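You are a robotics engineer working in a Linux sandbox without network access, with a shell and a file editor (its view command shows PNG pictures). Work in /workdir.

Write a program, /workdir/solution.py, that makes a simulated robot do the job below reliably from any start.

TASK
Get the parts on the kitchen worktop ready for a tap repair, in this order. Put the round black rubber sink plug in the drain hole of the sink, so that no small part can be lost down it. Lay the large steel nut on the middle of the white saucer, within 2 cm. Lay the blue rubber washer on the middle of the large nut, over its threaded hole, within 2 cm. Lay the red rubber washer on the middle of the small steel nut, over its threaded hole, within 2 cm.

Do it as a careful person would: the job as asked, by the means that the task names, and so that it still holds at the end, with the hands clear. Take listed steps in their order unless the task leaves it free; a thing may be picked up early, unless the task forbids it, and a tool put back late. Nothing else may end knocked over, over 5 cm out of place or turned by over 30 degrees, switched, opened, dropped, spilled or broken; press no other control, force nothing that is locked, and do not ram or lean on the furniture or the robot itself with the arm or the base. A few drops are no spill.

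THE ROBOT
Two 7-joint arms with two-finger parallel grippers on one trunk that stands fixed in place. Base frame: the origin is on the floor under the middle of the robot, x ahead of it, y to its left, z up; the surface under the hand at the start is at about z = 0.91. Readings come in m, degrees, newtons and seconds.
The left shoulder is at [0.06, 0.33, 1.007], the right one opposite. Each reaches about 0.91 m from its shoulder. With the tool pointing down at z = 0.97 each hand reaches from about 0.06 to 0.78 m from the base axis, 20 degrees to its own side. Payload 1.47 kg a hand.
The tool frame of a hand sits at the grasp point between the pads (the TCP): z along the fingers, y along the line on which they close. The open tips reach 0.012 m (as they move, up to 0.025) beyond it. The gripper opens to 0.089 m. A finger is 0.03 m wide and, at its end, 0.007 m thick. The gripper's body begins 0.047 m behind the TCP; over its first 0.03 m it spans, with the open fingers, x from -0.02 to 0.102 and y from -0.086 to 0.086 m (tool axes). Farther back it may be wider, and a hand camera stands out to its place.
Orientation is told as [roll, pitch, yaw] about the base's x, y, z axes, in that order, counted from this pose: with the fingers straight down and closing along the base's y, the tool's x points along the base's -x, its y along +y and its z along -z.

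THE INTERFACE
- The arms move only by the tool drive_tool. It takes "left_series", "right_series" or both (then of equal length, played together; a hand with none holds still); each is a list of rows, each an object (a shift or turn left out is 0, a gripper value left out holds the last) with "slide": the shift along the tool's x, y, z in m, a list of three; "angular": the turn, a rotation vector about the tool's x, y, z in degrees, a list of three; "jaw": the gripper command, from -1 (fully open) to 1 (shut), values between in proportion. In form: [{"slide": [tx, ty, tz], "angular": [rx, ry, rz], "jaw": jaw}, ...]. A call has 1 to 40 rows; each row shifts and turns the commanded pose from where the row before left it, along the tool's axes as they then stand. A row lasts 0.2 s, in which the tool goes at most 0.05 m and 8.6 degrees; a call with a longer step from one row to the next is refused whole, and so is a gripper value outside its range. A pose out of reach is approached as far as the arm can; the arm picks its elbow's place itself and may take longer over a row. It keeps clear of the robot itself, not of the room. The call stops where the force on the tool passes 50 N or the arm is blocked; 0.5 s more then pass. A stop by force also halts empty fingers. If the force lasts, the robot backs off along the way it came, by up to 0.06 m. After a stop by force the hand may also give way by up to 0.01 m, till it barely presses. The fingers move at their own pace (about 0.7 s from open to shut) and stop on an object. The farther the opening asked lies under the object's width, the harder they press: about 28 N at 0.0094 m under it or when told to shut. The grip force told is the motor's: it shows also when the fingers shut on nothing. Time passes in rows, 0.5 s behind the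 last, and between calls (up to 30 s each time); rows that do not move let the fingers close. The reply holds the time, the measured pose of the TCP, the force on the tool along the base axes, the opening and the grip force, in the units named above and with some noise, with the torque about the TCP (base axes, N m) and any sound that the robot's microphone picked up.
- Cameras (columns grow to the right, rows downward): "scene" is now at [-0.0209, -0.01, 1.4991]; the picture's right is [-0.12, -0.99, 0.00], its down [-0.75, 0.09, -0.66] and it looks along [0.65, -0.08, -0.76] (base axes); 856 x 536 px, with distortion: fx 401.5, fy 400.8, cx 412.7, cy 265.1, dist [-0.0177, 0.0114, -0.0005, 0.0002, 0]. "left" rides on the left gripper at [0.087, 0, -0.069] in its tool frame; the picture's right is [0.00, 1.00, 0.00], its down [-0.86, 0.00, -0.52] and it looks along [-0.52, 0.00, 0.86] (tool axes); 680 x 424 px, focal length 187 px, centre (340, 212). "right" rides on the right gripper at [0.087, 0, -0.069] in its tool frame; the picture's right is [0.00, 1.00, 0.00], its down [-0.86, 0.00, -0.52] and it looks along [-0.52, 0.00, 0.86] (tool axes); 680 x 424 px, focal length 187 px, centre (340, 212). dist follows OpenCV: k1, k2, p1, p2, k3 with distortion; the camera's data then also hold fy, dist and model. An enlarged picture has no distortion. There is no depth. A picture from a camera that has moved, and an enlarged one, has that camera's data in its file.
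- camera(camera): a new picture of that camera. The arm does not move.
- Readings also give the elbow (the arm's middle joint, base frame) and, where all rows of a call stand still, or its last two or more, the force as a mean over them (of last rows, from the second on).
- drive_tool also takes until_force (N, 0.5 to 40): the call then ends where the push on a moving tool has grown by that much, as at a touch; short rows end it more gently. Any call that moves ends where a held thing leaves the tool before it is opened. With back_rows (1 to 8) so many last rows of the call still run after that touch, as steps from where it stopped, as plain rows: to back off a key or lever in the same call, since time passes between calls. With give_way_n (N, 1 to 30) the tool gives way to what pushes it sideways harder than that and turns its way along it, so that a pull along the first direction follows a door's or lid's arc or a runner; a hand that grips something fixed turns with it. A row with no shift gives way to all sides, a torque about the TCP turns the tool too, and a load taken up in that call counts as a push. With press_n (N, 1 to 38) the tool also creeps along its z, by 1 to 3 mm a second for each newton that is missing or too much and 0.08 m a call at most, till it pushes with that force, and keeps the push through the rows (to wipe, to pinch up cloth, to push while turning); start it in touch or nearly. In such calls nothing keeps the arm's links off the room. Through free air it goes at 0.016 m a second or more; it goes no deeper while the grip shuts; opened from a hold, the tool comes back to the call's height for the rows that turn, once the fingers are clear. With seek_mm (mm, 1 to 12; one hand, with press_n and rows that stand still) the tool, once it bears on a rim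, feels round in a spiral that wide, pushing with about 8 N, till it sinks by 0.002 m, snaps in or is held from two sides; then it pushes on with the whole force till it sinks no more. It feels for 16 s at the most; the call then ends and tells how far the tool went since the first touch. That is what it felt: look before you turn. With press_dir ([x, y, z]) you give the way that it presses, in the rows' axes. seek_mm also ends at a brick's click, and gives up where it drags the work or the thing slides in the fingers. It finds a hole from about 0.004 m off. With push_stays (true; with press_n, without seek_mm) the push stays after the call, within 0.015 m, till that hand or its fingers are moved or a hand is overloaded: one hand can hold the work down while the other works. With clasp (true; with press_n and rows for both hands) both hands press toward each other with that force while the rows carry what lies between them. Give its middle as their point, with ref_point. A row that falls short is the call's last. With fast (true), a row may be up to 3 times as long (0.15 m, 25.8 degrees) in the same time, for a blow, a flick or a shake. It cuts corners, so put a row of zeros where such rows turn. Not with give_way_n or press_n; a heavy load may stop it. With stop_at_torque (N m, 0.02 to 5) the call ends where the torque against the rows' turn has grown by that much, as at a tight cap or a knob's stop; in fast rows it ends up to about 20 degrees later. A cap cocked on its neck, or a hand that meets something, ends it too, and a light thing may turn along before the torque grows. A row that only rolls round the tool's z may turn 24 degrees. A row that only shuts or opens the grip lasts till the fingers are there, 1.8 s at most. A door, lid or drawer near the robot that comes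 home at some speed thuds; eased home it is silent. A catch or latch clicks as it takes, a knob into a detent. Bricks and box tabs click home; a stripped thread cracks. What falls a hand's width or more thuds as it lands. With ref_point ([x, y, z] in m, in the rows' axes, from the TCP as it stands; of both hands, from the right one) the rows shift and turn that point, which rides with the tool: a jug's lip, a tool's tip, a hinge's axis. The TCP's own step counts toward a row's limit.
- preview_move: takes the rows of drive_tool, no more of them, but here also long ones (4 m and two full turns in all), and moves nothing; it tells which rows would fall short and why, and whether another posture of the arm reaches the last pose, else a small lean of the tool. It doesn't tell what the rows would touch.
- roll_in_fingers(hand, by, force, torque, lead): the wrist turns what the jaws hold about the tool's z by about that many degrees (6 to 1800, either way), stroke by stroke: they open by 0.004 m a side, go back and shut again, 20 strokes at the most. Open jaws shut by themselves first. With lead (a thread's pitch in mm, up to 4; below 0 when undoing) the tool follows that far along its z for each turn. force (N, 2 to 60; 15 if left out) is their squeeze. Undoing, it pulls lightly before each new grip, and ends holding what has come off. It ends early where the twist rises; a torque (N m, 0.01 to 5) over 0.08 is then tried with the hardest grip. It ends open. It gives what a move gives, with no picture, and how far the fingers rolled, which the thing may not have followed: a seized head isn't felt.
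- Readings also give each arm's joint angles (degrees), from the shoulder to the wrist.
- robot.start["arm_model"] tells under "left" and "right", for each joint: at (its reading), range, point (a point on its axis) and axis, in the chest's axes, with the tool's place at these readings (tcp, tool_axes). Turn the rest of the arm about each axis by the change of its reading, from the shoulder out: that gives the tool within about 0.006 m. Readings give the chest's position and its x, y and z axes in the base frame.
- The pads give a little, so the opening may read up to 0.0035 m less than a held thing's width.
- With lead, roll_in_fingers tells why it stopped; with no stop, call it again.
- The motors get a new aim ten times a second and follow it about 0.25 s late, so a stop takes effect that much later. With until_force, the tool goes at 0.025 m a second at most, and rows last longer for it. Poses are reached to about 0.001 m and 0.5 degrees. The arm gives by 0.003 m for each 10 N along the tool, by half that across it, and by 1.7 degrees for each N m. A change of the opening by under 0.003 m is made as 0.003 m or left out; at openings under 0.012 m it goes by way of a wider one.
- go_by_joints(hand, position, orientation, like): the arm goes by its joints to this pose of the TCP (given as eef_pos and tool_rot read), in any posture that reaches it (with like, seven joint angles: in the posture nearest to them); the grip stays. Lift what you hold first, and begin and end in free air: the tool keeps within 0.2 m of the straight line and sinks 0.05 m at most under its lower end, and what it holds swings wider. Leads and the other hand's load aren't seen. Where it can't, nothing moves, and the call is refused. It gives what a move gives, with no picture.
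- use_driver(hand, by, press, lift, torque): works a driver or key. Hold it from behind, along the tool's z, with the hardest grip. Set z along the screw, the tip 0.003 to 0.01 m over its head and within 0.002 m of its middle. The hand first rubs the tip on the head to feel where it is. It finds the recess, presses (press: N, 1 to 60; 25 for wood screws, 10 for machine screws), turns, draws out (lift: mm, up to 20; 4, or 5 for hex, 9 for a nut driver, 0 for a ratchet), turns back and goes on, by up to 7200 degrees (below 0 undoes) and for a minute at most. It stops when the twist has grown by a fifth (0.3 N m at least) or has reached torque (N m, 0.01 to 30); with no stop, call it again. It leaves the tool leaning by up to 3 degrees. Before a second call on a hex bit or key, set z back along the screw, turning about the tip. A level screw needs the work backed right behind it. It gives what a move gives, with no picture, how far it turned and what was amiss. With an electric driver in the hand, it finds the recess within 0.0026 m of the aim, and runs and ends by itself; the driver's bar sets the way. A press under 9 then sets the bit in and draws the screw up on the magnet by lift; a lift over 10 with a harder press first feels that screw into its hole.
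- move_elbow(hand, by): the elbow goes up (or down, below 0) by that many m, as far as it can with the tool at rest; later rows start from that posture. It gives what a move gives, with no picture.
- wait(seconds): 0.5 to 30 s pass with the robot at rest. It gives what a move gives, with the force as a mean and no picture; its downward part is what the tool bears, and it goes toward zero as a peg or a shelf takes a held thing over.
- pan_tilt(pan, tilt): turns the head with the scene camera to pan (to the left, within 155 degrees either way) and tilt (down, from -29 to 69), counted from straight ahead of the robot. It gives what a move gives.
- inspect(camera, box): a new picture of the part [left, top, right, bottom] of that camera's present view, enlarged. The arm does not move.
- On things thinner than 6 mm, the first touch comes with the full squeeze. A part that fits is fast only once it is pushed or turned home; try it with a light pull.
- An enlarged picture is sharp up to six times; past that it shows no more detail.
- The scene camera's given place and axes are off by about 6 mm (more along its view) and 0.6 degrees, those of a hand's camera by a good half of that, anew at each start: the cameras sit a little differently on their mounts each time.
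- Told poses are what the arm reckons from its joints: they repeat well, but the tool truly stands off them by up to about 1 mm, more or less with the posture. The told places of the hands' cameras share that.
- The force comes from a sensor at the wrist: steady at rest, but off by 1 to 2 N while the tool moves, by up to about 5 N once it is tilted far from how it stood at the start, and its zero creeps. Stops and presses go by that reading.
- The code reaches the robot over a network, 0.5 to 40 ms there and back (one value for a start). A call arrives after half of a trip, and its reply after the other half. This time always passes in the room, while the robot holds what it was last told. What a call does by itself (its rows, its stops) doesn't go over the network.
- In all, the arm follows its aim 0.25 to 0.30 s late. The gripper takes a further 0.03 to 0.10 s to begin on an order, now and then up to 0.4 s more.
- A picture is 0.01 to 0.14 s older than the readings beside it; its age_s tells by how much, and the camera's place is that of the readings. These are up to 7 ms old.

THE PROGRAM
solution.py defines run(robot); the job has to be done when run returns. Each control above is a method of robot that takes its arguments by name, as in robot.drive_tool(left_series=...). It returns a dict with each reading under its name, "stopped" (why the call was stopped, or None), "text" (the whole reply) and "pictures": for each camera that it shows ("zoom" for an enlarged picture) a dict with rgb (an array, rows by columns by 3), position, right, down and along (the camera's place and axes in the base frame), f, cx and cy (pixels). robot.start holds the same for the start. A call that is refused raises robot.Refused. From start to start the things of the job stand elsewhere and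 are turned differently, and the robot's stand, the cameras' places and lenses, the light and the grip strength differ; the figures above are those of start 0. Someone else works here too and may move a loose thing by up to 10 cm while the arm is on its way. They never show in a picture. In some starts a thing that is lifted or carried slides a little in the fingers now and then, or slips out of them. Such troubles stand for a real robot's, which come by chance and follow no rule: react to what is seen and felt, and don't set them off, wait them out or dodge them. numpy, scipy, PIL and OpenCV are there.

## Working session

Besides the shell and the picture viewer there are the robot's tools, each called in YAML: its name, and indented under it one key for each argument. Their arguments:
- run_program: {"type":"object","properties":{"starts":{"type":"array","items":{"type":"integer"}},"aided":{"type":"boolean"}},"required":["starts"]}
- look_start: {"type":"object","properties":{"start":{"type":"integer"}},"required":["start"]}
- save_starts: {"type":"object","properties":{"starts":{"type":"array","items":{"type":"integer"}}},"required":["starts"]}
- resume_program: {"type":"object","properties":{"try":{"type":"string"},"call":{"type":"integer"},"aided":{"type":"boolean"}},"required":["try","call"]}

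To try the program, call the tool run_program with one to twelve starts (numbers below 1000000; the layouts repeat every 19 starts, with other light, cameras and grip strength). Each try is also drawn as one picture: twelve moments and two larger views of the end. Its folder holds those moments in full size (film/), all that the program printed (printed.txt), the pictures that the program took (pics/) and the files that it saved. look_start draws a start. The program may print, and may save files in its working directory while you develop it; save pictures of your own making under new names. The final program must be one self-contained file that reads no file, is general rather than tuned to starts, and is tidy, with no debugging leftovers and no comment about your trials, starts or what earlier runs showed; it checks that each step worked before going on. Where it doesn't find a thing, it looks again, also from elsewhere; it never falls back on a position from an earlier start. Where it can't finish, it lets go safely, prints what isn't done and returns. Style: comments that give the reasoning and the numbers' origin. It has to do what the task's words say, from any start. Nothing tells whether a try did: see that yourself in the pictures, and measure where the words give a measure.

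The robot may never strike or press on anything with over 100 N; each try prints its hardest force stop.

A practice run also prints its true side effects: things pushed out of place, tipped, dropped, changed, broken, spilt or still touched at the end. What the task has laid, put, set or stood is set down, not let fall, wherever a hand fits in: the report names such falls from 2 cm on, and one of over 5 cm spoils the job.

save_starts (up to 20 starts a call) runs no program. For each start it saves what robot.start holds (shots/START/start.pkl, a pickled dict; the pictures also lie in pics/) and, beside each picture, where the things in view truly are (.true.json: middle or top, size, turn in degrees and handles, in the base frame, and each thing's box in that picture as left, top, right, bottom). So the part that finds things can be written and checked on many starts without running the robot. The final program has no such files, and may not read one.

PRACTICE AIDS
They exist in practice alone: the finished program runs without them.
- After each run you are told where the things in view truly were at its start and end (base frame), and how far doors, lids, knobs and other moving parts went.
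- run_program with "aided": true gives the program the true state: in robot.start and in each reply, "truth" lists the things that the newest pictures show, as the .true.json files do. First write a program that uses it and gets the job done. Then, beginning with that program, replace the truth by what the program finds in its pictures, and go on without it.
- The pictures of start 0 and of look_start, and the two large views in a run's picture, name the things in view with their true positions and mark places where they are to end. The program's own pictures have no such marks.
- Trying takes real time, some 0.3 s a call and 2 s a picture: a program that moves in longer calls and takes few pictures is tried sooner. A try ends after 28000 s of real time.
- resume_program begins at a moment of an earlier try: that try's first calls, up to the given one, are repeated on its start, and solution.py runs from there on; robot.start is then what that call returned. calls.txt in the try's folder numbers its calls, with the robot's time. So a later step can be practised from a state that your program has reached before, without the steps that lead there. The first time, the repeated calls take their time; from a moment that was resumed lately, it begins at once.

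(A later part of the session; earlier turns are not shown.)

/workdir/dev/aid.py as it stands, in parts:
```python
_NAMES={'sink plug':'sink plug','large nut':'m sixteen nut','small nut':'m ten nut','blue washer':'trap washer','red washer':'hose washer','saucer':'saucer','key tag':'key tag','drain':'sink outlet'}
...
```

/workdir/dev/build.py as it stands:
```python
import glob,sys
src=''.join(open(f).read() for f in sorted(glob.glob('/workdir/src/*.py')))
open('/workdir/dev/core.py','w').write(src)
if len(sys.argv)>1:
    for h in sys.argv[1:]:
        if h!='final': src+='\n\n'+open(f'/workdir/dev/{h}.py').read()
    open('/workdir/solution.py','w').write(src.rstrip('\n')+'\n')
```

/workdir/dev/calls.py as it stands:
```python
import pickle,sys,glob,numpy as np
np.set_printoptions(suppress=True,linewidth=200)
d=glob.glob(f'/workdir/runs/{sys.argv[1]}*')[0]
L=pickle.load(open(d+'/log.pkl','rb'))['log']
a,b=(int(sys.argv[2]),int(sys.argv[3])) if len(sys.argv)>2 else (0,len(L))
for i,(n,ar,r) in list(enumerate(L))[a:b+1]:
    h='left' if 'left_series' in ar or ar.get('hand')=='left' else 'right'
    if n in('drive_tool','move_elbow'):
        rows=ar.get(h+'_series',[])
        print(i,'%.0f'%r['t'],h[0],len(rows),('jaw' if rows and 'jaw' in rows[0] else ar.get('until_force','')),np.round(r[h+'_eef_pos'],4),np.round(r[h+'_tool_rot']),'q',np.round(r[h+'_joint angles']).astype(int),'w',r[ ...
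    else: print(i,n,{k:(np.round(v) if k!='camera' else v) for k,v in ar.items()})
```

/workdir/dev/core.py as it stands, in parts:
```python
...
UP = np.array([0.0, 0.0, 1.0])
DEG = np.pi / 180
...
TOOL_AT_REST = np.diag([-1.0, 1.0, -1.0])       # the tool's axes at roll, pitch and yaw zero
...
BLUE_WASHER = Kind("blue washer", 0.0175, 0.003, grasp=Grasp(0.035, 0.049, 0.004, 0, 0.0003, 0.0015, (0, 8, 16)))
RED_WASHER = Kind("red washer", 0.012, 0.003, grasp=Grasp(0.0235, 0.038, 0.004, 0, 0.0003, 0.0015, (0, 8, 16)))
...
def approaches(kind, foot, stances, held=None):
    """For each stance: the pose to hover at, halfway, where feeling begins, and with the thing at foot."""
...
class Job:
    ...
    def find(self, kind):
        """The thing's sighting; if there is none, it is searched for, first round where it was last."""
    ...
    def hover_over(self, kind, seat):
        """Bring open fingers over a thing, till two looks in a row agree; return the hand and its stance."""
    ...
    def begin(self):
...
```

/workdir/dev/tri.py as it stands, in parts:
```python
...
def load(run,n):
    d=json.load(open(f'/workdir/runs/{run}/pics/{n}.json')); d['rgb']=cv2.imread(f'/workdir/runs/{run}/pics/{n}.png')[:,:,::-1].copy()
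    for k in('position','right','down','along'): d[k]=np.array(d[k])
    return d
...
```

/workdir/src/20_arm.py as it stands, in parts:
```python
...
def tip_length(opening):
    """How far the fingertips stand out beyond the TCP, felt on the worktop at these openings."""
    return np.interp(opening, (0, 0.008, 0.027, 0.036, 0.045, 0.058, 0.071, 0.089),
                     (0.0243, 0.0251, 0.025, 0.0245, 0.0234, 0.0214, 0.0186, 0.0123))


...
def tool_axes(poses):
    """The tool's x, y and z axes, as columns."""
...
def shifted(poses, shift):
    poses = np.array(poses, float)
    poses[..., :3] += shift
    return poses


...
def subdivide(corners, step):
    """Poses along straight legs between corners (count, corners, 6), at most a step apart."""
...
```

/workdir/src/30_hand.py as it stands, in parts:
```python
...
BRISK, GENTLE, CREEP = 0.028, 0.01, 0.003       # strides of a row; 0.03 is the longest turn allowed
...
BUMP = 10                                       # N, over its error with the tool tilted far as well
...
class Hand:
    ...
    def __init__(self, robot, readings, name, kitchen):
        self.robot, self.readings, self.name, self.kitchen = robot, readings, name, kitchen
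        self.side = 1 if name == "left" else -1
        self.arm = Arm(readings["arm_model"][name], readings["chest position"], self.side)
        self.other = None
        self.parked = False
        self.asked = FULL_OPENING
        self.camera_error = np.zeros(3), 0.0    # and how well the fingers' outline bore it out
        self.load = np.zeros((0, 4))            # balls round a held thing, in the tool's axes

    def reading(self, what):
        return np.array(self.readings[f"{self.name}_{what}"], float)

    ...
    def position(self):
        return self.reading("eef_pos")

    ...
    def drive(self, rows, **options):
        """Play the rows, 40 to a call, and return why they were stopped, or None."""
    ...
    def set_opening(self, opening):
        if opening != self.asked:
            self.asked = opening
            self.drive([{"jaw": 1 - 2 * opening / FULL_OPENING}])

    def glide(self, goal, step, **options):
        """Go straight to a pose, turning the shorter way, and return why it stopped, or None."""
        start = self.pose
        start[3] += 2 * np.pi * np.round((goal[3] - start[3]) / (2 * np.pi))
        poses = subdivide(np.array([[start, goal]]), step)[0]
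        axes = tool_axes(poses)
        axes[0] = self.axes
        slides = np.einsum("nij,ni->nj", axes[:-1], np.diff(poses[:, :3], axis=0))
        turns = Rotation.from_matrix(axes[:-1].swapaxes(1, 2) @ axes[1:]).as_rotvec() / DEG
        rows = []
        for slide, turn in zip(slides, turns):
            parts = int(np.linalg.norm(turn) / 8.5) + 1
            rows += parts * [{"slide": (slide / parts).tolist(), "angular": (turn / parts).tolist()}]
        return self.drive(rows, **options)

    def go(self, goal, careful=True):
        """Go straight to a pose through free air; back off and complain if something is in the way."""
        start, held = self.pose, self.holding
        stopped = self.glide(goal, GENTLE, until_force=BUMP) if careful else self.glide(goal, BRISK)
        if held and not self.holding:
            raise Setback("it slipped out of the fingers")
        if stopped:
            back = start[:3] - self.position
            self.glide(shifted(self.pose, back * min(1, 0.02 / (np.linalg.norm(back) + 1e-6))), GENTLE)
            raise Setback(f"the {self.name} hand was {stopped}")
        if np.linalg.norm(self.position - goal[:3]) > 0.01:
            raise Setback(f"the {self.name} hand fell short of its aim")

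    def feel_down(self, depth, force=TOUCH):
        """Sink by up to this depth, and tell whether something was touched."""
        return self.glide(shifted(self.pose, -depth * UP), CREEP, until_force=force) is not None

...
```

```bash
cd /workdir && cat > dev/x.py <<'EOF'
import sys; sys.path.insert(0,'/workdir/dev')
from core import *
import pickle
np.set_printoptions(suppress=True,linewidth=200)
L=pickle.load(open('runs/012_start18/log.pkl','rb'))['log']
def meas(r): return np.array(r['left_eef_pos']),Rotation.from_euler('xyz',r['left_tool_rot'],degrees=True).as_matrix()@TOOL_AT_REST
def play(s,rows):
    p,R=s
    for r in rows: p=p+R@r.get('slide',[0,0,0]);R=R@Rotation.from_rotvec(r.get('angular',[0,0,0]),degrees=True).as_matrix()
    return p,R
m=c=meas(L[0][2])
for i,(n,a,r) in enumerate(L[:100]):
    if 'left_series' in a:
        rows=a['left_series'];new=meas(r);pm=play(m,rows);c=play(c,rows)
        ang=lambda A,B:np.degrees(Rotation.from_matrix(A.T@B).magnitude()).round(1)
        print(i,len(rows),'jaw' if 'jaw' in rows[0] else a.get('until_force',''),'vs meas',((new[0]-pm[0])*1e3).round(1),ang(new[1],pm[1]),' vs cmd',((new[0]-c[0])*1e3).round(1),ang(new[1],c[1]),'Fz',r['left_force'][2],'STOP' if r['stopped'] else '')
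        m=new
        if r['stopped']: c=new
print(L[20][2]['text']);print(L[52][2]['text'])
EOF
python3 dev/x.py
```

```text
5 20  vs meas [ 0.5 -0.5 -1.4] 0.3  vs cmd [ 0.5 -0.5 -1.4] 0.3 Fz -0.2 
6 4  vs meas [-0.2  0.4  0.3] 0.4  vs cmd [ 0.3 -0.2 -1.2] 0.1 Fz -0.3 
8 12  vs meas [-0.1  0.4  0.3] 0.4  vs cmd [ 0.4 -0.2 -1. ] 0.3 Fz 0.6 
9 1 jaw vs meas [ 0.  -0.2 -0.2] 0.1  vs cmd [ 0.4 -0.4 -1.2] 0.2 Fz 0.2 
12 6  vs meas [-0.4  0.5 -0. ] 0.3  vs cmd [ 0.2  0.1 -1.3] 0.2 Fz 0.6 
13 6  vs meas [-0.2  0.3  0.1] 0.3  vs cmd [ 0.2  0.5 -0.5] 0.3 Fz 0.8 
14 6  vs meas [ 0.4 -0.6 -1. ] 0.5  vs cmd [ 0.5 -0.4 -1.1] 0.2 Fz 0.4 
15 12 10 vs meas [-0.2 -0.1 -0.4] 0.3  vs cmd [ 0.2 -0.7 -1.6] 0.1 Fz 0.7 
17 1 10 vs meas [0.5 0.8 1.1] 0.2  vs cmd [ 0.7  0.1 -0.5] 0.3 Fz 0.6 
19 4 10 vs meas [-0.7 -0.6 -0.1] 0.4  vs cmd [ 0.1 -0.4 -0.5] 0.2 Fz 1.0 
20 6 2.5 vs meas [0.1 0.1 9.5] 0.1  vs cmd [ 0.1 -0.3  9. ] 0.3 Fz 1.2 STOP
21 1 10 vs meas [ 0.3 -0.5 -0.4] 0.2  vs cmd [ 0.3 -0.5 -0.4] 0.2 Fz 0.4 
22 1 jaw vs meas [0.  0.9 2.2] 0.2  vs cmd [0.3 0.4 1.8] 0.3 Fz 3.0 
23 1 10 vs meas [-0.9 -0.1 -1.8] 0.4  vs cmd [-0.6  0.3  0. ] 0.3 Fz 1.7 
24 4 10 vs meas [ 0.4 -0.7 -0.6] 0.3  vs cmd [-0.1 -0.4 -0.6] 0.5 Fz 0.4 
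25 15 10 vs meas [-0.3  0.   1.2] 0.3  vs cmd [ 0.3 -0.7  0.4] 0.6 Fz 0.5 
26 10  vs meas [-0.4  0.9  0.5] 0.5  vs cmd [-0.2 -1.2 -0.9] 0.3 Fz 0.3 
27 3  vs meas [1.  0.2 1. ] 0.5  vs cmd [ 0.8 -1.1 -0.1] 0.5 Fz -0.3 
28 2 10 vs meas [-0.5  0.4 -0.9] 0.4  vs cmd [ 0.4 -0.6 -1. ] 0.3 Fz 0.3 
29 2 10 vs meas [-0.1 -0.6  0.1] 0.4  vs cmd [ 0.4 -1.2 -0.8] 0.5 Fz 0.3 
30 4 2.5 vs meas [ 0.4 -0.3 10.4] 0.1  vs cmd [ 0.8 -1.6  9.6] 0.4 Fz 0.3 STOP
31 1 jaw vs meas [-0.3  0.8 -0.1] 0.6  vs cmd [-0.3  0.8 -0.1] 0.6 Fz 0.5 
32 1 10 vs meas [-0.2  0.   0.6] 0.4  vs cmd [-0.5  0.8  0.5] 0.3 Fz 0.3 
33 4 10 vs meas [ 0.2 -0.6 -0.9] 0.3  vs cmd [-0.1  0.1 -0.4] 0.3 Fz 0.0 
34 1  vs meas [0.2 0.1 0.2] 0.4  vs cmd [ 0.1  0.2 -0.2] 0.5 Fz 0.1 
36 1 10 vs meas [-0.4 -0.   0.5] 0.2  vs cmd [-0.3  0.1  0.3] 0.5 Fz 0.3 
38 4 10 vs meas [-0.1 -0.7 -0.3] 0.4  vs cmd [-0.5 -0.4  0.1] 0.2 Fz 0.4 
39 6 2.5 vs meas [ 0.1  0.9 11.2] 0.1  vs cmd [-0.4  0.5 11.3] 0.1 Fz 0.3 STOP
40 1 10 vs meas [ 0.1 -0.  -0.3] 0.4  vs cmd [ 0.1 -0.  -0.3] 0.4 Fz 0.4 
41 1 jaw vs meas [ 0.  -0.1  0. ] 0.1  vs cmd [ 0.1 -0.1 -0.3] 0.3 Fz 0.4 
42 1 10 vs meas [ 0.   0.1 -0.2] 0.3  vs cmd [ 0.1 -0.  -0.5] 0.2 Fz -0.3 
43 4 10 vs meas [ 0.2 -0.2  0.6] 0.3  vs cmd [ 0.4 -0.3  0.1] 0.5 Fz -0.2 
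44 6  vs meas [-0.1 -0.   0. ] 0.1  vs cmd [-0.4 -0.5  0.9] 0.4 Fz 0.2 
45 5  vs meas [ 0.7  0.3 -0.3] 0.3  vs cmd [-0.4 -0.   1.1] 0.3 Fz 0.0 
46 6  vs meas [-0.2 -0.1 -0.6] 0.4  vs cmd [-0.8  0.2  0.7] 0.2 Fz -0.6 
49 4 10 vs meas [ 0.2 -0.9 -0.1] 0.4  vs cmd [-0.6 -0.6  0.6] 0.3 Fz -0.3 
50 2 10 vs meas [-0.3  0.7  0.4] 0.4  vs cmd [-1.   0.2  1. ] 0.5 Fz 0.0 
51 4 2.5 vs meas [0.4 0.4 5.2] 0.1  vs cmd [-0.7  0.7  6.2] 0.5 Fz 0.5 STOP
52 3 12 vs meas [0.2 0.4 7.8] 0.3  vs cmd [0.2 0.4 7.8] 0.3 Fz 8.2 
53 1 jaw vs meas [ 0.   0.  -0.1] 0.0  vs cmd [0.2 0.4 7.7] 0.3 Fz 0.0 
54 1 10 vs meas [-1.1 -0.5 -6.6] 0.4  vs cmd [-1.  -0.1  1.1] 0.2 Fz 2.6 
55 5 10 vs meas [ 0.2 -0.  -1.7] 0.4  vs cmd [-0.8 -0.1 -0.6] 0.4 Fz -0.1 
58 1 jaw vs meas [0.2 0.1 0.3] 0.1  vs cmd [-0.6 -0.  -0.3] 0.3 Fz -0.3 
59 7  vs meas [-0.1 -0.2 -1.6] 0.1  vs cmd [-1.2  0.5 -1.7] 0.2 Fz -0.6 
60 6  vs meas [ 0.  -0.1  0.5] 0.4  vs cmd [-1.6  0.5 -0.8] 0.2 Fz -0.5 
61 11  vs meas [-0.6 -0.2  2.3] 0.4  vs cmd [-1.7  0.3  0.5] 0.4 Fz -0.3 
63 1 10 vs meas [0.3 0.6 0.4] 0.1  vs cmd [-1.4  0.9  0.9] 0.4 Fz -0.1 
65 4 10 vs meas [-1.2 -0.5 -0.1] 0.1  vs cmd [-2.4  0.3  0.8] 0.4 Fz -0.4 
66 5 2.5 vs meas [0.8 0.8 6.3] 0.0  vs cmd [-1.6  1.   7.1] 0.4 Fz 0.4 STOP
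67 1 10 vs meas [ 0.1 -0.9  0.1] 0.1  vs cmd [ 0.1 -0.9  0.1] 0.1 Fz -0.6 
68 1 jaw vs meas [0.1 0.  0.2] 0.1  vs cmd [ 0.2 -0.9  0.3] 0.0 Fz -0.2 
69 1 10 vs meas [-0.2  0.3 -0.8] 0.1  vs cmd [-0.  -0.6 -0.5] 0.1 Fz -1.2 
70 4 10 vs meas [-0.1  0.3  1. ] 0.1  vs cmd [-0.1 -0.3  0.5] 0.1 Fz -0.6 
71 8  vs meas [ 0.4 -1.4 -1. ] 0.4  vs cmd [ 0.4 -1.6 -0.4] 0.4 Fz -0.8 
74 3 10 vs meas [-0.3  0.7  0.2] 0.4  vs cmd [ 0.1 -1.1 -0.2] 0.3 Fz -0.6 
75 2 10 vs meas [0.4 0.2 0.2] 0.4  vs cmd [ 0.5 -0.8 -0. ] 0.3 Fz -0.8 
76 4 2.5 vs meas [-0.1  0.1  8.5] 0.1  vs cmd [ 0.4 -0.7  8.5] 0.3 Fz 0.1 STOP
77 1 jaw vs meas [-0.1  0.   0. ] 0.0  vs cmd [-0.1  0.   0. ] 0.0 Fz -0.3 
78 1 10 vs meas [-0.3 -0.6 -0.2] 0.4  vs cmd [-0.4 -0.6 -0.2] 0.4 Fz -0.4 
79 4 10 vs meas [-0.3 -0.2  0.5] 0.3  vs cmd [-0.6 -0.9  0.3] 0.2 Fz -0.4 
81 1 jaw vs meas [ 0.  -0.1 -0.2] 0.1  vs cmd [-0.6 -1.   0.1] 0.1 Fz 0.0 
82 5  vs meas [-0.5  0.4 -0.7] 0.2  vs cmd [-1.  -0.8 -0.8] 0.4 Fz 0.0 
84 1 10 vs meas [ 0.6 -0.3  0.8] 0.2  vs cmd [-0.4 -1.1  0.1] 0.2 Fz -0.3 
86 4 10 vs meas [-0.4  0.4  0.3] 0.2  vs cmd [-0.7 -0.7  0.4] 0.2 Fz -0.1 
87 4 2.5 vs meas [0.3 0.2 3.9] 0.1  vs cmd [-0.4 -0.6  4.3] 0.2 Fz 0.0 STOP
88 1 10 vs meas [-0.2  0.7  0.1] 0.3  vs cmd [-0.2  0.7  0.1] 0.3 Fz -0.5 
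89 1 jaw vs meas [ 1.1 -0.8  2.1] 0.2  vs cmd [ 0.9 -0.1  2.2] 0.4 Fz 3.6 
90 1 jaw vs meas [0.  0.  0.1] 0.1  vs cmd [ 0.9 -0.1  2.3] 0.4 Fz -0.3 
91 1 10 vs meas [-1.   0.  -2.2] 0.4  vs cmd [-0.1 -0.1  0.1] 0.6 Fz -0.8 
92 4 10 vs meas [-0.4  0.2  0.3] 0.2  vs cmd [-0.5  0.1  0.5] 0.4 Fz -0.6 
93 1  vs meas [ 0.3 -0.9 -1.2] 0.4  vs cmd [-0.2 -0.8 -0.7] 0.2 Fz -0.3 
95 1 10 vs meas [0.6 1.1 0.3] 0.4  vs cmd [ 0.4  0.3 -0.3] 0.4 Fz -0.6 
97 4 10 vs meas [-0.5 -0.5 -0.3] 0.3  vs cmd [-0.1 -0.3 -0.6] 0.1 Fz -0.3 
98 4 2.5 vs meas [0.1 0.2 4.5] 0.1  vs cmd [ 0.  -0.1  4. ] 0.2 Fz 0.7 STOP
99 1 10 vs meas [-0.7 -0.4 -0. ] 0.2  vs cmd [-0.7 -0.4 -0. ] 0.2 Fz -0.3 
t: 52.8
left_eef_pos: [0.7188, 0.6317, 0.9519]
left_tool_rot: [-25.8, 13.3, -159.6]
left_force: [0.5, 0.1, 1.2]
left_wrist_torque: [-0.02, 0.06, 0.04]
left_width: 0.0277
left_grip_force: 0.0
left_joint angles: [-24.6, 47.3, 14.4, 57.2, -40.1, 70.0, 20.0]
left_elbow: [0.2931, 0.4221, 1.168]
right_eef_pos: [0.2192, -0.2002, 1.1002]
right_tool_rot: [-0.2, -0.2, -179.9]
right_force: [0.3, 0.0, 0.0]
right_wrist_torque: [-0.01, 0.05, 0.01]
right_width: 0.0888
right_grip_force: 0.2
right_joint angles: [23.4, -53.3, 7.8, 135.1, 6.6, 98.0, 28.9]
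right_elbow: [-0.1298, -0.404, 1.224]
left joints allow a turn about the tool's z of: [200.0, -160.0]
chest position: [-0.0001, 0.0001, 1.0071]
chest axes: [[1.0, 0.0, 0.0], [0.0, 1.0, 0.0], [0.0, 0.0, 1.0]]
head pan, tilt: [38.0, 46.3]
stopped in row 5 (left hand): the force on the tool changed by as much as was asked; the commanded pose now lies on the row's line, as far along as the tool got
t: 98.3
left_eef_pos: [0.5204, 0.9439, 0.8025]
left_tool_rot: [-0.3, 15.2, -149.9]
left_force: [-1.8, -2.8, 8.2]
left_wrist_torque: [-0.15, 0.06, 0.0]
left_width: 0.0149
left_grip_force: 20.4
left_joint angles: [-53.8, 65.4, -1.9, 46.9, 9.5, 54.0, -28.9]
left_elbow: [0.2291, 0.5641, 1.0809]
right_eef_pos: [0.2191, -0.2005, 1.1001]
right_tool_rot: [-0.2, -0.2, -180.0]
right_force: [0.1, 0.1, 0.0]
right_wrist_torque: [-0.02, 0.01, 0.01]
right_width: 0.0888
right_grip_force: 0.0
right_joint angles: [23.3, -53.3, 7.8, 135.1, 6.6, 98.0, 28.9]
right_elbow: [-0.1298, -0.404, 1.224]
left joints allow a turn about the tool's z of: [160.0, -210.0]
chest position: [-0.0003, -0.0002, 1.0071]
chest axes: [[1.0, 0.0, 0.0002], [0.0, 1.0, 0.0003], [-0.0002, -0.0003, 1.0]]
head pan, tilt: [38.0, 46.3]
```

```bash
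cd /workdir && python3 dev/calls.py 012 82 140 | cut -c1-150
```

```text
82 133 l 5  [0.4425 0.3394 0.9752] [   0.    0. -180.] q [-21 -18  18 133   6  64  -6] w 0.0485 F [0.4 0.2 0. ]  
83 inspect {'camera': 'left', 'box': array([259, 159, 421, 260])}
84 134 l 1 10 [0.4436 0.3387 0.9767] [  0.   0. 180.] q [-21 -18  18 132   6  64  -7] w 0.0485 F [ 0.3  0.1 -0.3]  
85 inspect {'camera': 'left', 'box': array([259, 160, 419, 259])}
86 137 l 4 10 [0.4426 0.3394 0.9402] [  0.  -0. 180.] q [-21 -16  18 137   6  58  -6] w 0.0485 F [ 0.2 -0.1 -0.1]  
87 138 l 4 2.5 [0.4429 0.3396 0.9331] [  0.  -0. 180.] q [-20 -15  18 138   6  57  -6] w 0.0485 F [-0.2  0.4  0. ] stopped in row 4 (left hand): the f
88 139 l 1 10 [0.4428 0.3397 0.9352] [   0.    0. -180.] q [-21 -15  18 137   6  57  -6] w 0.0485 F [ 0.2  0.3 -0.5]  
89 140 l 1 jaw [0.4439 0.3389 0.9373] [  -0.    0. -180.] q [-20 -15  18 137   6  57  -6] w 0.0304 F [ 0.8 -0.3  3.6]  
90 141 l 1 jaw [0.4439 0.3389 0.9374] [  -0.    0. -180.] q [-20 -15  18 137   6  57  -6] w 0.0495 F [ 0.2  0.1 -0.3]  
91 142 l 1 10 [0.442  0.339  0.9377] [   0.   -0. -180.] q [-20 -16  18 137   6  58  -6] w 0.0495 F [ 0.3  0.2 -0.8]  
92 144 l 4 10 [0.4426 0.3392 0.9762] [  0.  -0. 180.] q [-20 -18  17 133   6  65  -7] w 0.0495 F [ 0.4  0.  -0.6]  
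93 145 l 1  [0.4433 0.3381 0.9747] [ -0.   0. 180.] q [-20 -18  17 133   6  64  -6] w 0.0495 F [ 0.2  0.1 -0.3]  
94 inspect {'camera': 'left', 'box': array([258, 160, 420, 261])}
95 146 l 1 10 [0.4446 0.3421 0.9762] [   0.   -0. -180.] q [-20 -17  17 132   6  64  -6] w 0.0495 F [-0.1  0.2 -0.6]  
96 inspect {'camera': 'left', 'box': array([260, 160, 421, 260])}
97 148 l 4 10 [0.4435 0.3405 0.9396] [ -0.   0. 180.] q [-20 -15  18 137   5  58  -6] w 0.0495 F [ 0.2  0.3 -0.3]  
98 150 l 4 2.5 [0.4436 0.3407 0.933 ] [ -0.   0. 180.] q [-20 -15  18 138   5  57  -6] w 0.0495 F [0.  0.1 0.7] stopped in row 4 (left hand): the forc
99 150 l 1 10 [0.4433 0.3406 0.9351] [ -0.   0. 180.] q [-20 -15  18 137   5  57  -6] w 0.0495 F [ 0.2  0.2 -0.3]  
100 151 l 1 jaw [0.4433 0.3407 0.9351] [ -0.   0. 180.] q [-20 -15  18 137   5  57  -6] w 0.0343 F [ 0.1  0.1 -0.4]  
101 152 l 1 10 [0.4441 0.3416 0.9389] [   0.   -0. -180.] q [-20 -15  17 136   5  58  -6] w 0.0343 F [ 0.4 -0.2 -0.5]  
102 154 l 4 10 [0.4442 0.3411 0.9763] [ -0.   0. 180.] q [-20 -18  17 132   5  64  -6] w 0.0343 F [ 0.1  0.2 -0.8]  
103 156 l 4  [0.5321 0.3749 0.993 ] [  -0.    0. -174.] q [-22   0  16 113   0  67   1] w 0.0343 F [ 0.7  0.2 -0.4]  
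104 inspect {'camera': 'left', 'box': array([251, 126, 427, 235])}
105 inspect {'camera': 'left', 'box': array([251, 126, 427, 235])}
106 157 l 3 10 [0.5527 0.3762 0.976 ] [  -0.    0. -174.] q [-21   4  16 110  -2  65   2] w 0.0343 F [ 0.2 -0.1 -0.1]  
107 159 l 2 10 [0.5527 0.3764 0.9573] [   0.   -0. -174.] q [-21   6  16 112  -1  63   1] w 0.0343 F [ 0.2 -0.2  0. ]  
108 160 l 4 2.5 [0.5525 0.3762 0.9522] [   0.   -0. -174.] q [-21   6  16 113  -1  62   1] w 0.0343 F [0.1 0.5 0.1] stopped in row 4 (left hand): the 
109 161 l 1 jaw [0.5524 0.3762 0.9521] [   0.   -0. -174.] q [-21   6  16 113  -1  62   1] w 0.0488 F [-0.1  0.3 -0.5]  
110 162 l 1 10 [0.5534 0.3775 0.9579] [   0.   -0. -174.] q [-21   6  16 112  -2  63   2] w 0.0488 F [ 0.4  0.  -0.3]  
111 164 l 4 10 [0.553  0.3774 0.993 ] [   0.   -0. -174.] q [-21   4  16 108  -1  68   2] w 0.0488 F [ 0.   0.  -0.6]  
112 inspect {'camera': 'left', 'box': array([259, 159, 419, 259])}
113 inspect {'camera': 'scene', 'box': array([365, 244, 559, 365])}
114 pan_tilt {'pan': np.float64(-4.0), 'tilt': np.float64(54.0)}
115 camera {'camera': 'scene'}
116 inspect {'camera': 'scene', 'box': array([238, 192, 516, 366])}
117 167 l 1 jaw [0.553  0.3774 0.9928] [   0.   -0. -174.] q [-21   4  16 108  -1  68   2] w 0.0376 F [ 0.   0.1 -0.5]  
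118 169 l 11  [0.4686 0.0965 0.9763] [ -0.   0. 165.] q [ -2   0  32 116   0  64  15] w 0.0376 F [ 0.4  0.3 -0.4]  
119 inspect {'camera': 'left', 'box': array([264, 161, 419, 258])}
120 170 l 1 10 [0.4687 0.0971 0.9761] [  0.   0. 165.] q [ -3   0  32 116   0  64  14] w 0.0376 F [ 0.4  0.2 -0.6]  
121 inspect {'camera': 'left', 'box': array([264, 161, 419, 258])}
122 173 l 4 10 [0.4696 0.0968 0.9401] [ -0.  -0. 165.] q [ -2   2  32 119  -2  59  16] w 0.0376 F [ 0.   0.  -0.4]  
123 174 l 4 2.5 [0.4695 0.0971 0.9345] [ -0.  -0. 165.] q [ -2   3  32 120  -2  58  16] w 0.0376 F [0.  0.2 0. ] stopped in row 4 (left hand): the for
124 175 l 1 10 [0.4687 0.0973 0.9354] [ -0.  -0. 165.] q [ -2   3  32 120  -2  58  16] w 0.0376 F [ 0.  -0.2 -0.4]  
125 176 l 1 jaw [0.4695 0.0972 0.9354] [  0.  -0. 165.] q [ -2   3  32 120  -1  58  15] w 0.0195 F [ 0.4  0.3 -0.4]  
126 177 l 1 jaw [0.4692 0.0972 0.9354] [  0.  -0. 165.] q [ -2   2  32 120  -1  58  15] w 0.0376 F [ 0.   0.2 -0.5]  
127 178 l 1 10 [0.4687 0.0961 0.9403] [ -0.   0. 165.] q [ -2   2  32 120  -2  59  16] w 0.0376 F [ 0.   0.1 -0.1]  
128 180 l 4 10 [0.4695 0.0972 0.9764] [ -0.  -0. 165.] q [ -2   0  32 115   0  65  14] w 0.0376 F [-0.1  0.4 -0.6]  
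129 181 l 2  [0.4685 0.0974 0.9766] [  0.   0. 150.] q [ -2   0  31 116   0  65  -1] w 0.0376 F [ 0.2  0.  -0.4]  
130 inspect {'camera': 'left', 'box': array([274, 167, 412, 254])}
131 inspect {'camera': 'left', 'box': array([  0,   0, 680, 424])}
132 182 l 3  [0.4857 0.1524 0.9764] [ -0.   0. 150.] q [ -5  -2  28 118   1  64  -8] w 0.0376 F [ 0.2 -0.2 -0.4]  
133 inspect {'camera': 'left', 'box': array([274, 168, 413, 255])}
134 183 l 1 10 [0.4861 0.1538 0.9764] [ -0.  -0. 150.] q [ -5  -2  27 117   1  65  -8] w 0.0376 F [ 0.2  0.1 -0.3]  
135 inspect {'camera': 'left', 'box': array([275, 167, 414, 254])}
136 186 l 4 10 [0.4859 0.1523 0.9397] [  0.  -0. 150.] q [ -5   0  27 121   0  59  -8] w 0.0376 F [ 0.   0.1 -0.4]  
137 187 l 4 2.5 [0.486  0.1523 0.9344] [  0.   0. 150.] q [ -5   1  27 122   0  58  -7] w 0.0376 F [0.3 0.2 0.4] stopped in row 4 (left hand): the for
138 188 l 1 10 [0.486  0.1534 0.9352] [  0.   0. 150.] q [ -5   0  27 122   0  58  -8] w 0.0376 F [ 0.2 -0.1 -0.4]  
139 189 l 1 jaw [0.4861 0.1534 0.9352] [  0.   0. 150.] q [ -5   0  27 122   0  58  -8] w 0.0238 F [ 0.2 -0.1 -0.3]  
140 190 l 1 10 [0.4856 0.1534 0.9404] [ -0.   0. 150.] q [ -5   0  27 122   0  58  -7] w 0.0238 F [ 0.1  0.2 -0.6]  
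```

```bash
cd /workdir && python3 - <<'EOF'
import pickle
L=pickle.load(open('runs/012_start18/log.pkl','rb'))['log']
for i in list(range(85,93))+list(range(119,133)):
    r=L[i][2]; print(i,L[i][0],[(t['name'],t['centre'],t['tilt'],t['yaw']) for t in r.get('truth') or [] if 'washer' in t['name']],r.get('left_grip_force'),r.get('left_wrist_torque'),[l for l in r['text'].split('\n') if 'sound' in l or 'hear' in l])
EOF
```

```text
Traceback (most recent call last):
  File "<stdin>", line 4, in <module>
KeyError: 'tilt'
```

```bash
cd /workdir && python3 - <<'EOF'
import pickle
L=pickle.load(open('runs/012_start18/log.pkl','rb'))['log']
for i in list(range(85,93))+list(range(119,133)):
    r=L[i][2]; print(i,L[i][0],[(t['name'][:4],t.get('centre'),t.get('tilt'),t.get('yaw')) for t in r.get('truth') or [] if 'washer' in t['name']],r.get('left_grip_force'),r.get('left_wrist_torque'),[l for l in r['text'].split('\n') if 'sound' in l or 'hear' in l])
EOF
```

```text
85 inspect [('trap', [0.443, 0.339, 0.911], 0, 31.0), ('hose', [0.469, 0.097, 0.911], 0, 93.0), ('dish', [0.248, 0.285, 0.815], None, None)] None None []
86 drive_tool [('trap', [0.443, 0.339, 0.911], 0, 31.0), ('hose', [0.469, 0.097, 0.911], 0, 93.0), ('dish', [0.248, 0.285, 0.815], None, None)] 0.1 [0.01, 0.03, 0.01] []
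87 drive_tool [('trap', [0.443, 0.339, 0.911], 0, 31.0), ('hose', [0.469, 0.097, 0.911], 0, 93.0), ('dish', [0.248, 0.285, 0.815], None, None)] 0.2 [-0.04, 0.02, 0.01] []
88 drive_tool [('trap', [0.443, 0.339, 0.911], 0, 31.0), ('hose', [0.469, 0.097, 0.911], 0, 93.0), ('dish', [0.248, 0.285, 0.815], None, None)] 0.0 [-0.04, 0.03, 0.01] []
89 drive_tool [('trap', [0.444, 0.341, 0.912], 0, 33.0), ('hose', [0.469, 0.097, 0.911], 0, 93.0), ('dish', [0.248, 0.285, 0.815], None, None)] 0.4 [0.06, 0.02, 0.0] []
90 drive_tool [('trap', [0.444, 0.341, 0.911], 0, 33.0), ('hose', [0.469, 0.097, 0.911], 0, 93.0), ('dish', [0.248, 0.285, 0.815], None, None)] 0.1 [-0.01, 0.03, 0.01] []
91 drive_tool [('trap', [0.444, 0.341, 0.911], 0, 33.0), ('hose', [0.469, 0.097, 0.911], 0, 93.0), ('dish', [0.248, 0.285, 0.815], None, None)] 0.0 [-0.04, 0.05, 0.01] []
92 drive_tool [('trap', [0.444, 0.341, 0.911], 0, 33.0), ('hose', [0.469, 0.097, 0.911], 0, 93.0), ('dish', [0.248, 0.285, 0.815], None, None)] 0.1 [0.0, 0.07, 0.0] []
119 inspect [('trap', [0.552, 0.376, 0.929], 0, 40.0), ('hose', [0.469, 0.097, 0.911], 0, 93.0), ('dish', [0.248, 0.285, 0.815], None, None)] None None []
120 drive_tool [('trap', [0.552, 0.376, 0.929], 0, 40.0), ('hose', [0.469, 0.097, 0.911], 0, 93.0), ('dish', [0.248, 0.285, 0.815], None, None)] 0.0 [-0.04, 0.07, 0.01] []
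121 inspect [('trap', [0.552, 0.376, 0.929], 0, 40.0), ('hose', [0.469, 0.097, 0.911], 0, 93.0), ('dish', [0.248, 0.285, 0.815], None, None)] None None []
122 drive_tool [('trap', [0.552, 0.376, 0.929], 0, 40.0), ('hose', [0.486, 0.153, 0.911], 0, 88.0), ('dish', [0.248, 0.285, 0.815], None, None)] 0.1 [0.0, 0.02, 0.01] []
123 drive_tool [('trap', [0.552, 0.376, 0.929], 0, 40.0), ('hose', [0.486, 0.153, 0.911], 0, 88.0), ('dish', [0.248, 0.285, 0.815], None, None)] 0.1 [0.01, 0.02, 0.01] []
124 drive_tool [('trap', [0.552, 0.376, 0.929], 0, 40.0), ('hose', [0.486, 0.153, 0.911], 0, 88.0), ('dish', [0.248, 0.285, 0.815], None, None)] 0.1 [0.02, 0.01, 0.01] []
125 drive_tool [('trap', [0.552, 0.376, 0.929], 0, 40.0), ('hose', [0.486, 0.153, 0.911], 0, 88.0), ('dish', [0.248, 0.285, 0.815], None, None)] 0.2 [-0.04, 0.05, 0.01] []
126 drive_tool [('trap', [0.552, 0.376, 0.929], 0, 40.0), ('hose', [0.486, 0.153, 0.911], 0, 88.0), ('dish', [0.248, 0.285, 0.815], None, None)] 0.1 [-0.04, 0.0, 0.01] []
127 drive_tool [('trap', [0.552, 0.376, 0.929], 0, 40.0), ('hose', [0.486, 0.153, 0.911], 0, 88.0), ('dish', [0.248, 0.285, 0.815], None, None)] 0.0 [-0.02, 0.01, 0.01] []
128 drive_tool [('trap', [0.552, 0.376, 0.929], 0, 40.0), ('hose', [0.486, 0.153, 0.911], 0, 88.0), ('dish', [0.248, 0.285, 0.815], None, None)] 0.1 [-0.06, -0.01, 0.01] []
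129 drive_tool [('trap', [0.552, 0.376, 0.929], 0, 40.0), ('hose', [0.486, 0.153, 0.911], 0, 88.0), ('dish', [0.248, 0.285, 0.815], None, None)] 0.2 [-0.01, 0.04, 0.01] []
130 inspect [('trap', [0.552, 0.376, 0.929], 0, 40.0), ('hose', [0.486, 0.153, 0.911], 0, 88.0), ('dish', [0.248, 0.285, 0.815], None, None)] None None []
131 inspect [('trap', [0.552, 0.376, 0.929], 0, 40.0), ('hose', [0.486, 0.153, 0.911], 0, 88.0), ('dish', [0.248, 0.285, 0.815], None, None)] None None []
132 drive_tool [('trap', [0.552, 0.376, 0.929], 0, 40.0), ('hose', [0.486, 0.153, 0.911], 0, 88.0), ('dish', [0.248, 0.285, 0.815], None, None)] 0.1 [0.03, 0.02, 0.02] []
```

```bash
cd /workdir && python3 - <<'EOF'
f='src/30_hand.py'
s=open(f).read()
a=s.index('    def glide('); b=s.index('    def go(self')
s=s[:a]+'''    def glide(self, goal, step, **options):
        """Go straight to a pose, turning the shorter way, and return why it stopped, or None."""
        self.aim[3] += 2 * np.pi * np.round((goal[3] - self.aim[3]) / (2 * np.pi))
        poses = subdivide(np.array([[self.aim, goal]]), step)[0]
        axes = tool_axes(poses)
        slides = np.einsum("nij,ni->nj", axes[:-1], np.diff(poses[:, :3], axis=0))
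        turns = Rotation.from_matrix(axes[:-1].swapaxes(1, 2) @ axes[1:]).as_rotvec() / DEG
        rows = []
        for slide, turn in zip(slides, turns):
            parts = int(np.linalg.norm(turn) / 8.5) + 1
            rows += parts * [{"slide": (slide / parts).tolist(), "angular": (turn / parts).tolist()}]
        stopped = self.drive(rows, **options)
        reached = self.pose
        reached[3] += 2 * np.pi * np.round((poses[np.argmin(np.linalg.norm(poses[:, :3] - reached[:3], axis=1)), 3]
                                            - reached[3]) / (2 * np.pi))
        # After a stop the robot counts from where the tool got. Otherwise it counts from the goal,
        # and a share of the difference is taken over so that small errors do not add up.
        pressing = options.get("until_force", BUMP) != BUMP
        self.aim = reached if stopped else goal + (0 if pressing else 0.3) * (reached - goal)
        return stopped

'''+s[b:]
s=s.replace("        self.parked = False\n        self.asked","        self.aim = self.pose                    # the commanded pose, from which rows count\n        self.parked = False\n        self.asked")
s=s.replace("return self.glide(shifted(self.pose, -depth * UP), CREEP","return self.glide(shifted(self.aim, -depth * UP), CREEP")
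open(f,'w').write(s)
EOF
cat > dev/t_wash.py <<'EOF'
def _run(robot):
    job=Job(robot); job.survey=lambda:None; job.begin(); rng=np.random.default_rng(1)
    for kind in (BLUE_WASHER,RED_WASHER):
        g=kind.grasp; nm=_NAMES[kind.name]
        job.find(kind); hand,stance=job.hover_over(kind,job.known[kind].foot)
        for rep in range(4):
          for gap,sq in ((.0008,.004),(.0003,.004),(None,.004),(None,.002),(None,.009),(-.0005,.004)):
            foot=np.array([*robot.T[nm]['centre'][:2],.91]); off=rng.uniform(-.003,.003,2)
            hover,half,near,grip=approaches(kind,foot+[*off,0],stance)[0]
            hand.glide(near,GENTLE); t=hand.feel_down(.01); z0=hand.position[2]
            if gap is not None: hand.glide(shifted(hand.aim,(gap+tip_length(g.width)-tip_length(hand.opening))*UP),GENTLE)
            z1=hand.position[2]; hand.set_opening(g.width-sq); w,z2,F,G=hand.opening,hand.position[2],hand.reading('force')[2],hand.reading('grip_force')
            hand.glide(shifted(near,.006*UP),GENTLE); up=robot.T[nm]['centre'][2]; tl=robot.T[nm]['tilt']; w2=hand.opening
            if up>.915: hand.feel_down(.016)
            hand.set_opening(g.opening)
            print(kind.name[:3],gap,sq,'off',(off*1e3).round(),'z %.4f %+.1f %+.1f'%(z0,(z1-z0)*1e3,(z2-z0)*1e3),'w',w,w2,'F',F,'G',G,'OK' if up>.915 else 'FAIL','tilt',tl,file=open('verb.txt','a'))
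            hand.glide(shifted(hand.aim,.006*UP),GENTLE)
        hand.go(hover)
EOF
python3 dev/build.py log aid t_wash
```

```text
(no output)
```

run_program:
  starts: [18]
  aided: true

```text
start 18: the program ran to its end; ended at 427 s after 377 calls; force stops 0; side effects: none; picture: runs/013_start18/film.png
truly, at the start (base frame, m): sink plug middle [0.711, 0.64, 0.925], turned 126.0 degrees; sink outlet top [0.525, 0.945, 0.767], turned -90.0 degrees; m sixteen nut middle [0.369, 0.414, 0.916], turned 80.0 degrees; saucer middle [0.553, 0.377, 0.919], turned 63.0 degrees; trap washer middle [0.443, 0.339, 0.911], turned 31.0 degrees; hose washer middle [0.469, 0.097, 0.911], turned 93.0 degrees; m ten nut middle [0.54, 0.106, 0.914], turned 86.0 degrees; key tag middle [0.412, 0.19, 0.911], turned 0.0 degrees; kettle lid middle [0.661, -0.039, 1.136], turned to -0.0 degrees (shut 0.0, open 82.0); kettle switch middle [0.58, -0.107, 0.948], turned to 0.0 degrees (shut 0.0, open 14.0); kettle middle [0.666, -0.064, 1.03], turned -78.0 degrees; tap lever middle [0.623, 0.626, 1.064], turned to -0.0 degrees (shut 0.0, open 28.0); kettle base middle [0.66, -0.035, 0.921], turned -78.0 degrees; dishwasher start key middle [0.248, 0.285, 0.815], slid to -0.0 (shut 0.0, open 0.003); cutlery drawer middle [0.448, -0.14, 0.797], slid to 0.0 (shut 0.0, open 0.42); dish cloth middle [0.608, 0.705, 0.997], its own corners [[0.633, 0.67, 0.944], [0.598, 0.756, 0.957], [0.579, 0.751, 0.958], [0.611, 0.664, 0.945]], 20% lying open
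truly, at the end (base frame, m): sink plug middle [0.711, 0.64, 0.925], turned 126.0 degrees; sink outlet top [0.525, 0.945, 0.767], turned -90.0 degrees; m sixteen nut middle [0.369, 0.414, 0.916], turned 80.0 degrees; saucer middle [0.553, 0.377, 0.919], turned 63.0 degrees; trap washer middle [0.436, 0.344, 0.911], turned 37.0 degrees; hose washer middle [0.47, 0.093, 0.911], turned 93.0 degrees; m ten nut middle [0.54, 0.106, 0.914], turned 86.0 degrees; key tag middle [0.412, 0.19, 0.911], turned 0.0 degrees; kettle switch middle [0.58, -0.107, 0.948], turned to 0.0 degrees (shut 0.0, open 14.0); kettle base middle [0.66, -0.035, 0.921], turned -78.0 degrees; kettle middle [0.666, -0.064, 1.03], turned -78.0 degrees; kettle lid middle [0.661, -0.039, 1.136], turned to -0.0 degrees (shut 0.0, open 82.0); cutlery drawer middle [0.448, -0.14, 0.797], slid to 0.0 (shut 0.0, open 0.42); dishwasher start key middle [0.248, 0.285, 0.815], slid to -0.0 (shut 0.0, open 0.003); kettle cord middle [0.747, 0.334, 0.945]; portion drawer middle [0.443, -0.14, 0.673], slid to 0.0 (shut 0.0, open 0.42)
truly, parts that move: kettle lid turns from 0 (shut) to 82 (open) degrees: -0 at the start, -0 to -0 on the way, -0 at the end; kettle switch turns from 0 (shut) to 14 (open) degrees: 0 at the start, 0 to 0 on the way, 0 at the end; tap lever turns from 0 (shut) to 28 (open) degrees: -0 at the start, -0 to -0 on the way, -0 at the end; dishwasher start key slides from 0 (shut) to 3 (open) mm: -0 at the start, -0 to -0 on the way, -0 at the end; cutlery drawer slides from 0 (shut) to 420 (open) mm: 0 at the start, 0 to 0 on the way, 0 at the end; dishwasher rinse key slides from 0 (shut) to 3 (open) mm: -0 at the start, -0 to -0 on the way, -0 at the end; portion drawer slides from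 0 (shut) to 420 (open) mm: 0 at the start, 0 to 0 on the way, 0 at the end
cpu 5 wall 485
```

```bash
cd /workdir && cat runs/013_start18/verb.txt
```

```text
blu 0.0008 0.004 off [0. 3.] z 0.9333 +2.1 +4.2 w 0.0314 0.0307 F 3.4 G 0.3 FAIL tilt 0
blu 0.0003 0.004 off [-2.  3.] z 0.9332 +2.3 +4.4 w 0.0314 0.0307 F 3.4 G 0.3 FAIL tilt 0
blu None 0.004 off [-1. -0.] z 0.9329 +0.0 +1.8 w 0.0347 0.0347 F 3.8 G 11.1 OK tilt 2
blu None 0.002 off [ 2. -1.] z 0.9331 +0.0 +1.6 w 0.034 0.034 F 3.9 G 3.4 OK tilt 0
blu None 0.009 off [ 0. -3.] z 0.9330 +0.0 +1.5 w 0.034 0.034 F 3.5 G 27.5 OK tilt 1
blu -0.0005 0.004 off [2. 0.] z 0.9331 +1.1 +1.5 w 0.034 0.034 F 0.1 G 7.9 OK tilt 1
blu 0.0008 0.004 off [-1.  2.] z 0.9330 +2.2 +2.2 w 0.034 0.034 F -0.3 G 8.3 OK tilt 1
blu 0.0003 0.004 off [-1. -0.] z 0.9332 +2.1 +2.1 w 0.034 0.034 F 0.0 G 8.2 OK tilt 1
blu None 0.004 off [-2. -1.] z 0.9332 +0.0 +1.5 w 0.034 0.034 F 3.3 G 9.1 OK tilt 0
blu None 0.002 off [-2. -1.] z 0.9331 +0.0 +1.6 w 0.0343 0.0343 F 2.9 G 3.2 OK tilt 2
blu None 0.009 off [ 2. -1.] z 0.9330 +0.0 +1.7 w 0.0343 0.0343 F 2.9 G 27.3 OK tilt 1
blu -0.0005 0.004 off [-0.  3.] z 0.9330 +1.1 +2.0 w 0.034 0.034 F 0.0 G 7.4 OK tilt 0
blu 0.0008 0.004 off [3. 1.] z 0.9330 +2.3 +2.3 w 0.034 0.034 F -0.3 G 8.2 OK tilt 0
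blu 0.0003 0.004 off [ 0. -1.] z 0.9331 +1.9 +1.9 w 0.034 0.034 F -0.6 G 8.3 OK tilt 1
blu None 0.004 off [-2.  3.] z 0.9332 +0.0 +1.3 w 0.0343 0.0343 F 3.5 G 8.1 OK tilt 0
blu None 0.002 off [ 0. -2.] z 0.9330 +0.0 +1.6 w 0.034 0.034 F 3.7 G 3.8 OK tilt 0
blu None 0.009 off [1. 2.] z 0.9328 +0.0 +1.9 w 0.034 0.034 F 3.9 G 27.7 OK tilt 1
blu -0.0005 0.004 off [1. 3.] z 0.9331 +0.8 +1.6 w 0.0343 0.0343 F 2.0 G 8.0 OK tilt 1
blu 0.0008 0.004 off [-3.  0.] z 0.9332 +2.0 +2.0 w 0.0343 0.0343 F -0.2 G 8.2 OK tilt 1
blu 0.0003 0.004 off [-0. -3.] z 0.9333 +2.0 +4.2 w 0.0307 0.0307 F 3.3 G 0.4 FAIL tilt 0
blu None 0.004 off [1. 2.] z 0.9331 +0.0 +1.9 w 0.034 0.034 F 3.1 G 8.3 OK tilt 0
blu None 0.002 off [ 1. -1.] z 0.9330 +0.0 +1.6 w 0.034 0.034 F 2.9 G 3.4 OK tilt 1
blu None 0.009 off [2. 0.] z 0.9331 +0.0 +1.9 w 0.034 0.034 F 3.5 G 27.2 OK tilt 0
blu -0.0005 0.004 off [0. 2.] z 0.9331 +1.1 +1.8 w 0.0343 0.0343 F 2.3 G 8.2 OK tilt 1
red 0.0008 0.004 off [-2.  2.] z 0.9343 +1.7 +3.5 w 0.0201 0.0195 F 2.6 G 0.5 FAIL tilt 0
red 0.0003 0.004 off [1. 2.] z 0.9342 +1.2 +1.2 w 0.0228 0.0228 F -0.7 G 8.4 OK tilt 0
red None 0.004 off [-2.  2.] z 0.9344 +0.0 +0.9 w 0.0228 0.0228 F 2.1 G 8.6 OK tilt 2
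red None 0.002 off [-2. -3.] z 0.9343 +0.0 +1.1 w 0.0228 0.0228 F 1.9 G 3.2 OK tilt 1
red None 0.009 off [2. 2.] z 0.9342 +0.0 +0.9 w 0.0228 0.0205 F 1.9 G 27.2 FAIL tilt 0
red -0.0005 0.004 off [ 2. -0.] z 0.9343 +0.0 +0.6 w 0.0228 0.0228 F 2.1 G 8.2 OK tilt 0
red 0.0008 0.004 off [-1. -3.] z 0.9343 +1.0 +3.5 w 0.0195 0.0191 F 2.3 G 0.0 FAIL tilt 0
red 0.0003 0.004 off [1. 1.] z 0.9344 +0.8 +0.8 w 0.0228 0.0228 F -0.3 G 8.6 OK tilt 1
red None 0.004 off [ 2. -1.] z 0.9343 +0.0 +0.8 w 0.0228 0.0228 F 1.7 G 8.0 OK tilt 1
red None 0.002 off [-2.  1.] z 0.9342 +0.0 +0.8 w 0.0228 0.0228 F 1.9 G 3.7 OK tilt 1
red None 0.009 off [2. 3.] z 0.9343 +0.0 +0.7 w 0.0228 0.0228 F 2.2 G 27.9 OK tilt 2
red -0.0005 0.004 off [-2. -0.] z 0.9342 +0.0 +1.1 w 0.0228 0.0228 F 1.7 G 8.5 OK tilt 0
red 0.0008 0.004 off [ 2. -0.] z 0.9341 +1.8 +4.0 w 0.0195 0.0191 F 3.3 G 0.3 FAIL tilt 0
red 0.0003 0.004 off [ 1. -3.] z 0.9342 +1.0 +1.0 w 0.0228 0.0228 F -0.2 G 8.4 OK tilt 3
red None 0.004 off [1. 3.] z 0.9342 +0.0 +0.9 w 0.0228 0.0228 F 2.1 G 8.3 OK tilt 2
red None 0.002 off [2. 2.] z 0.9343 +0.0 +0.7 w 0.0228 0.0228 F 1.9 G 4.3 OK tilt 0
red None 0.009 off [ 1. -2.] z 0.9344 +0.0 +0.6 w 0.0228 0.0228 F 2.2 G 27.8 OK tilt 0
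red -0.0005 0.004 off [ 2. -2.] z 0.9344 +0.0 +0.9 w 0.0228 0.0228 F 2.0 G 8.4 OK tilt 2
red 0.0008 0.004 off [ 2. -3.] z 0.9343 +1.1 +1.1 w 0.0228 0.0228 F -0.4 G 8.4 OK tilt 2
red 0.0003 0.004 off [ 2. -2.] z 0.9342 +1.2 +1.2 w 0.0231 0.0231 F -0.2 G 8.3 OK tilt 6
red None 0.004 off [-1. -1.] z 0.9342 +0.0 +0.9 w 0.0228 0.0228 F 2.0 G 8.4 OK tilt 0
red None 0.002 off [ 1. -2.] z 0.9341 +0.0 +0.9 w 0.0228 0.0228 F 1.8 G 3.4 OK tilt 4
red None 0.009 off [-1. -3.] z 0.9343 +0.0 +0.9 w 0.0228 0.0228 F 2.3 G 27.3 OK tilt 1
red -0.0005 0.004 off [-1. -0.] z 0.9342 +0.0 +1.2 w 0.0228 0.0228 F 0.9 G 8.8 OK tilt 1
```

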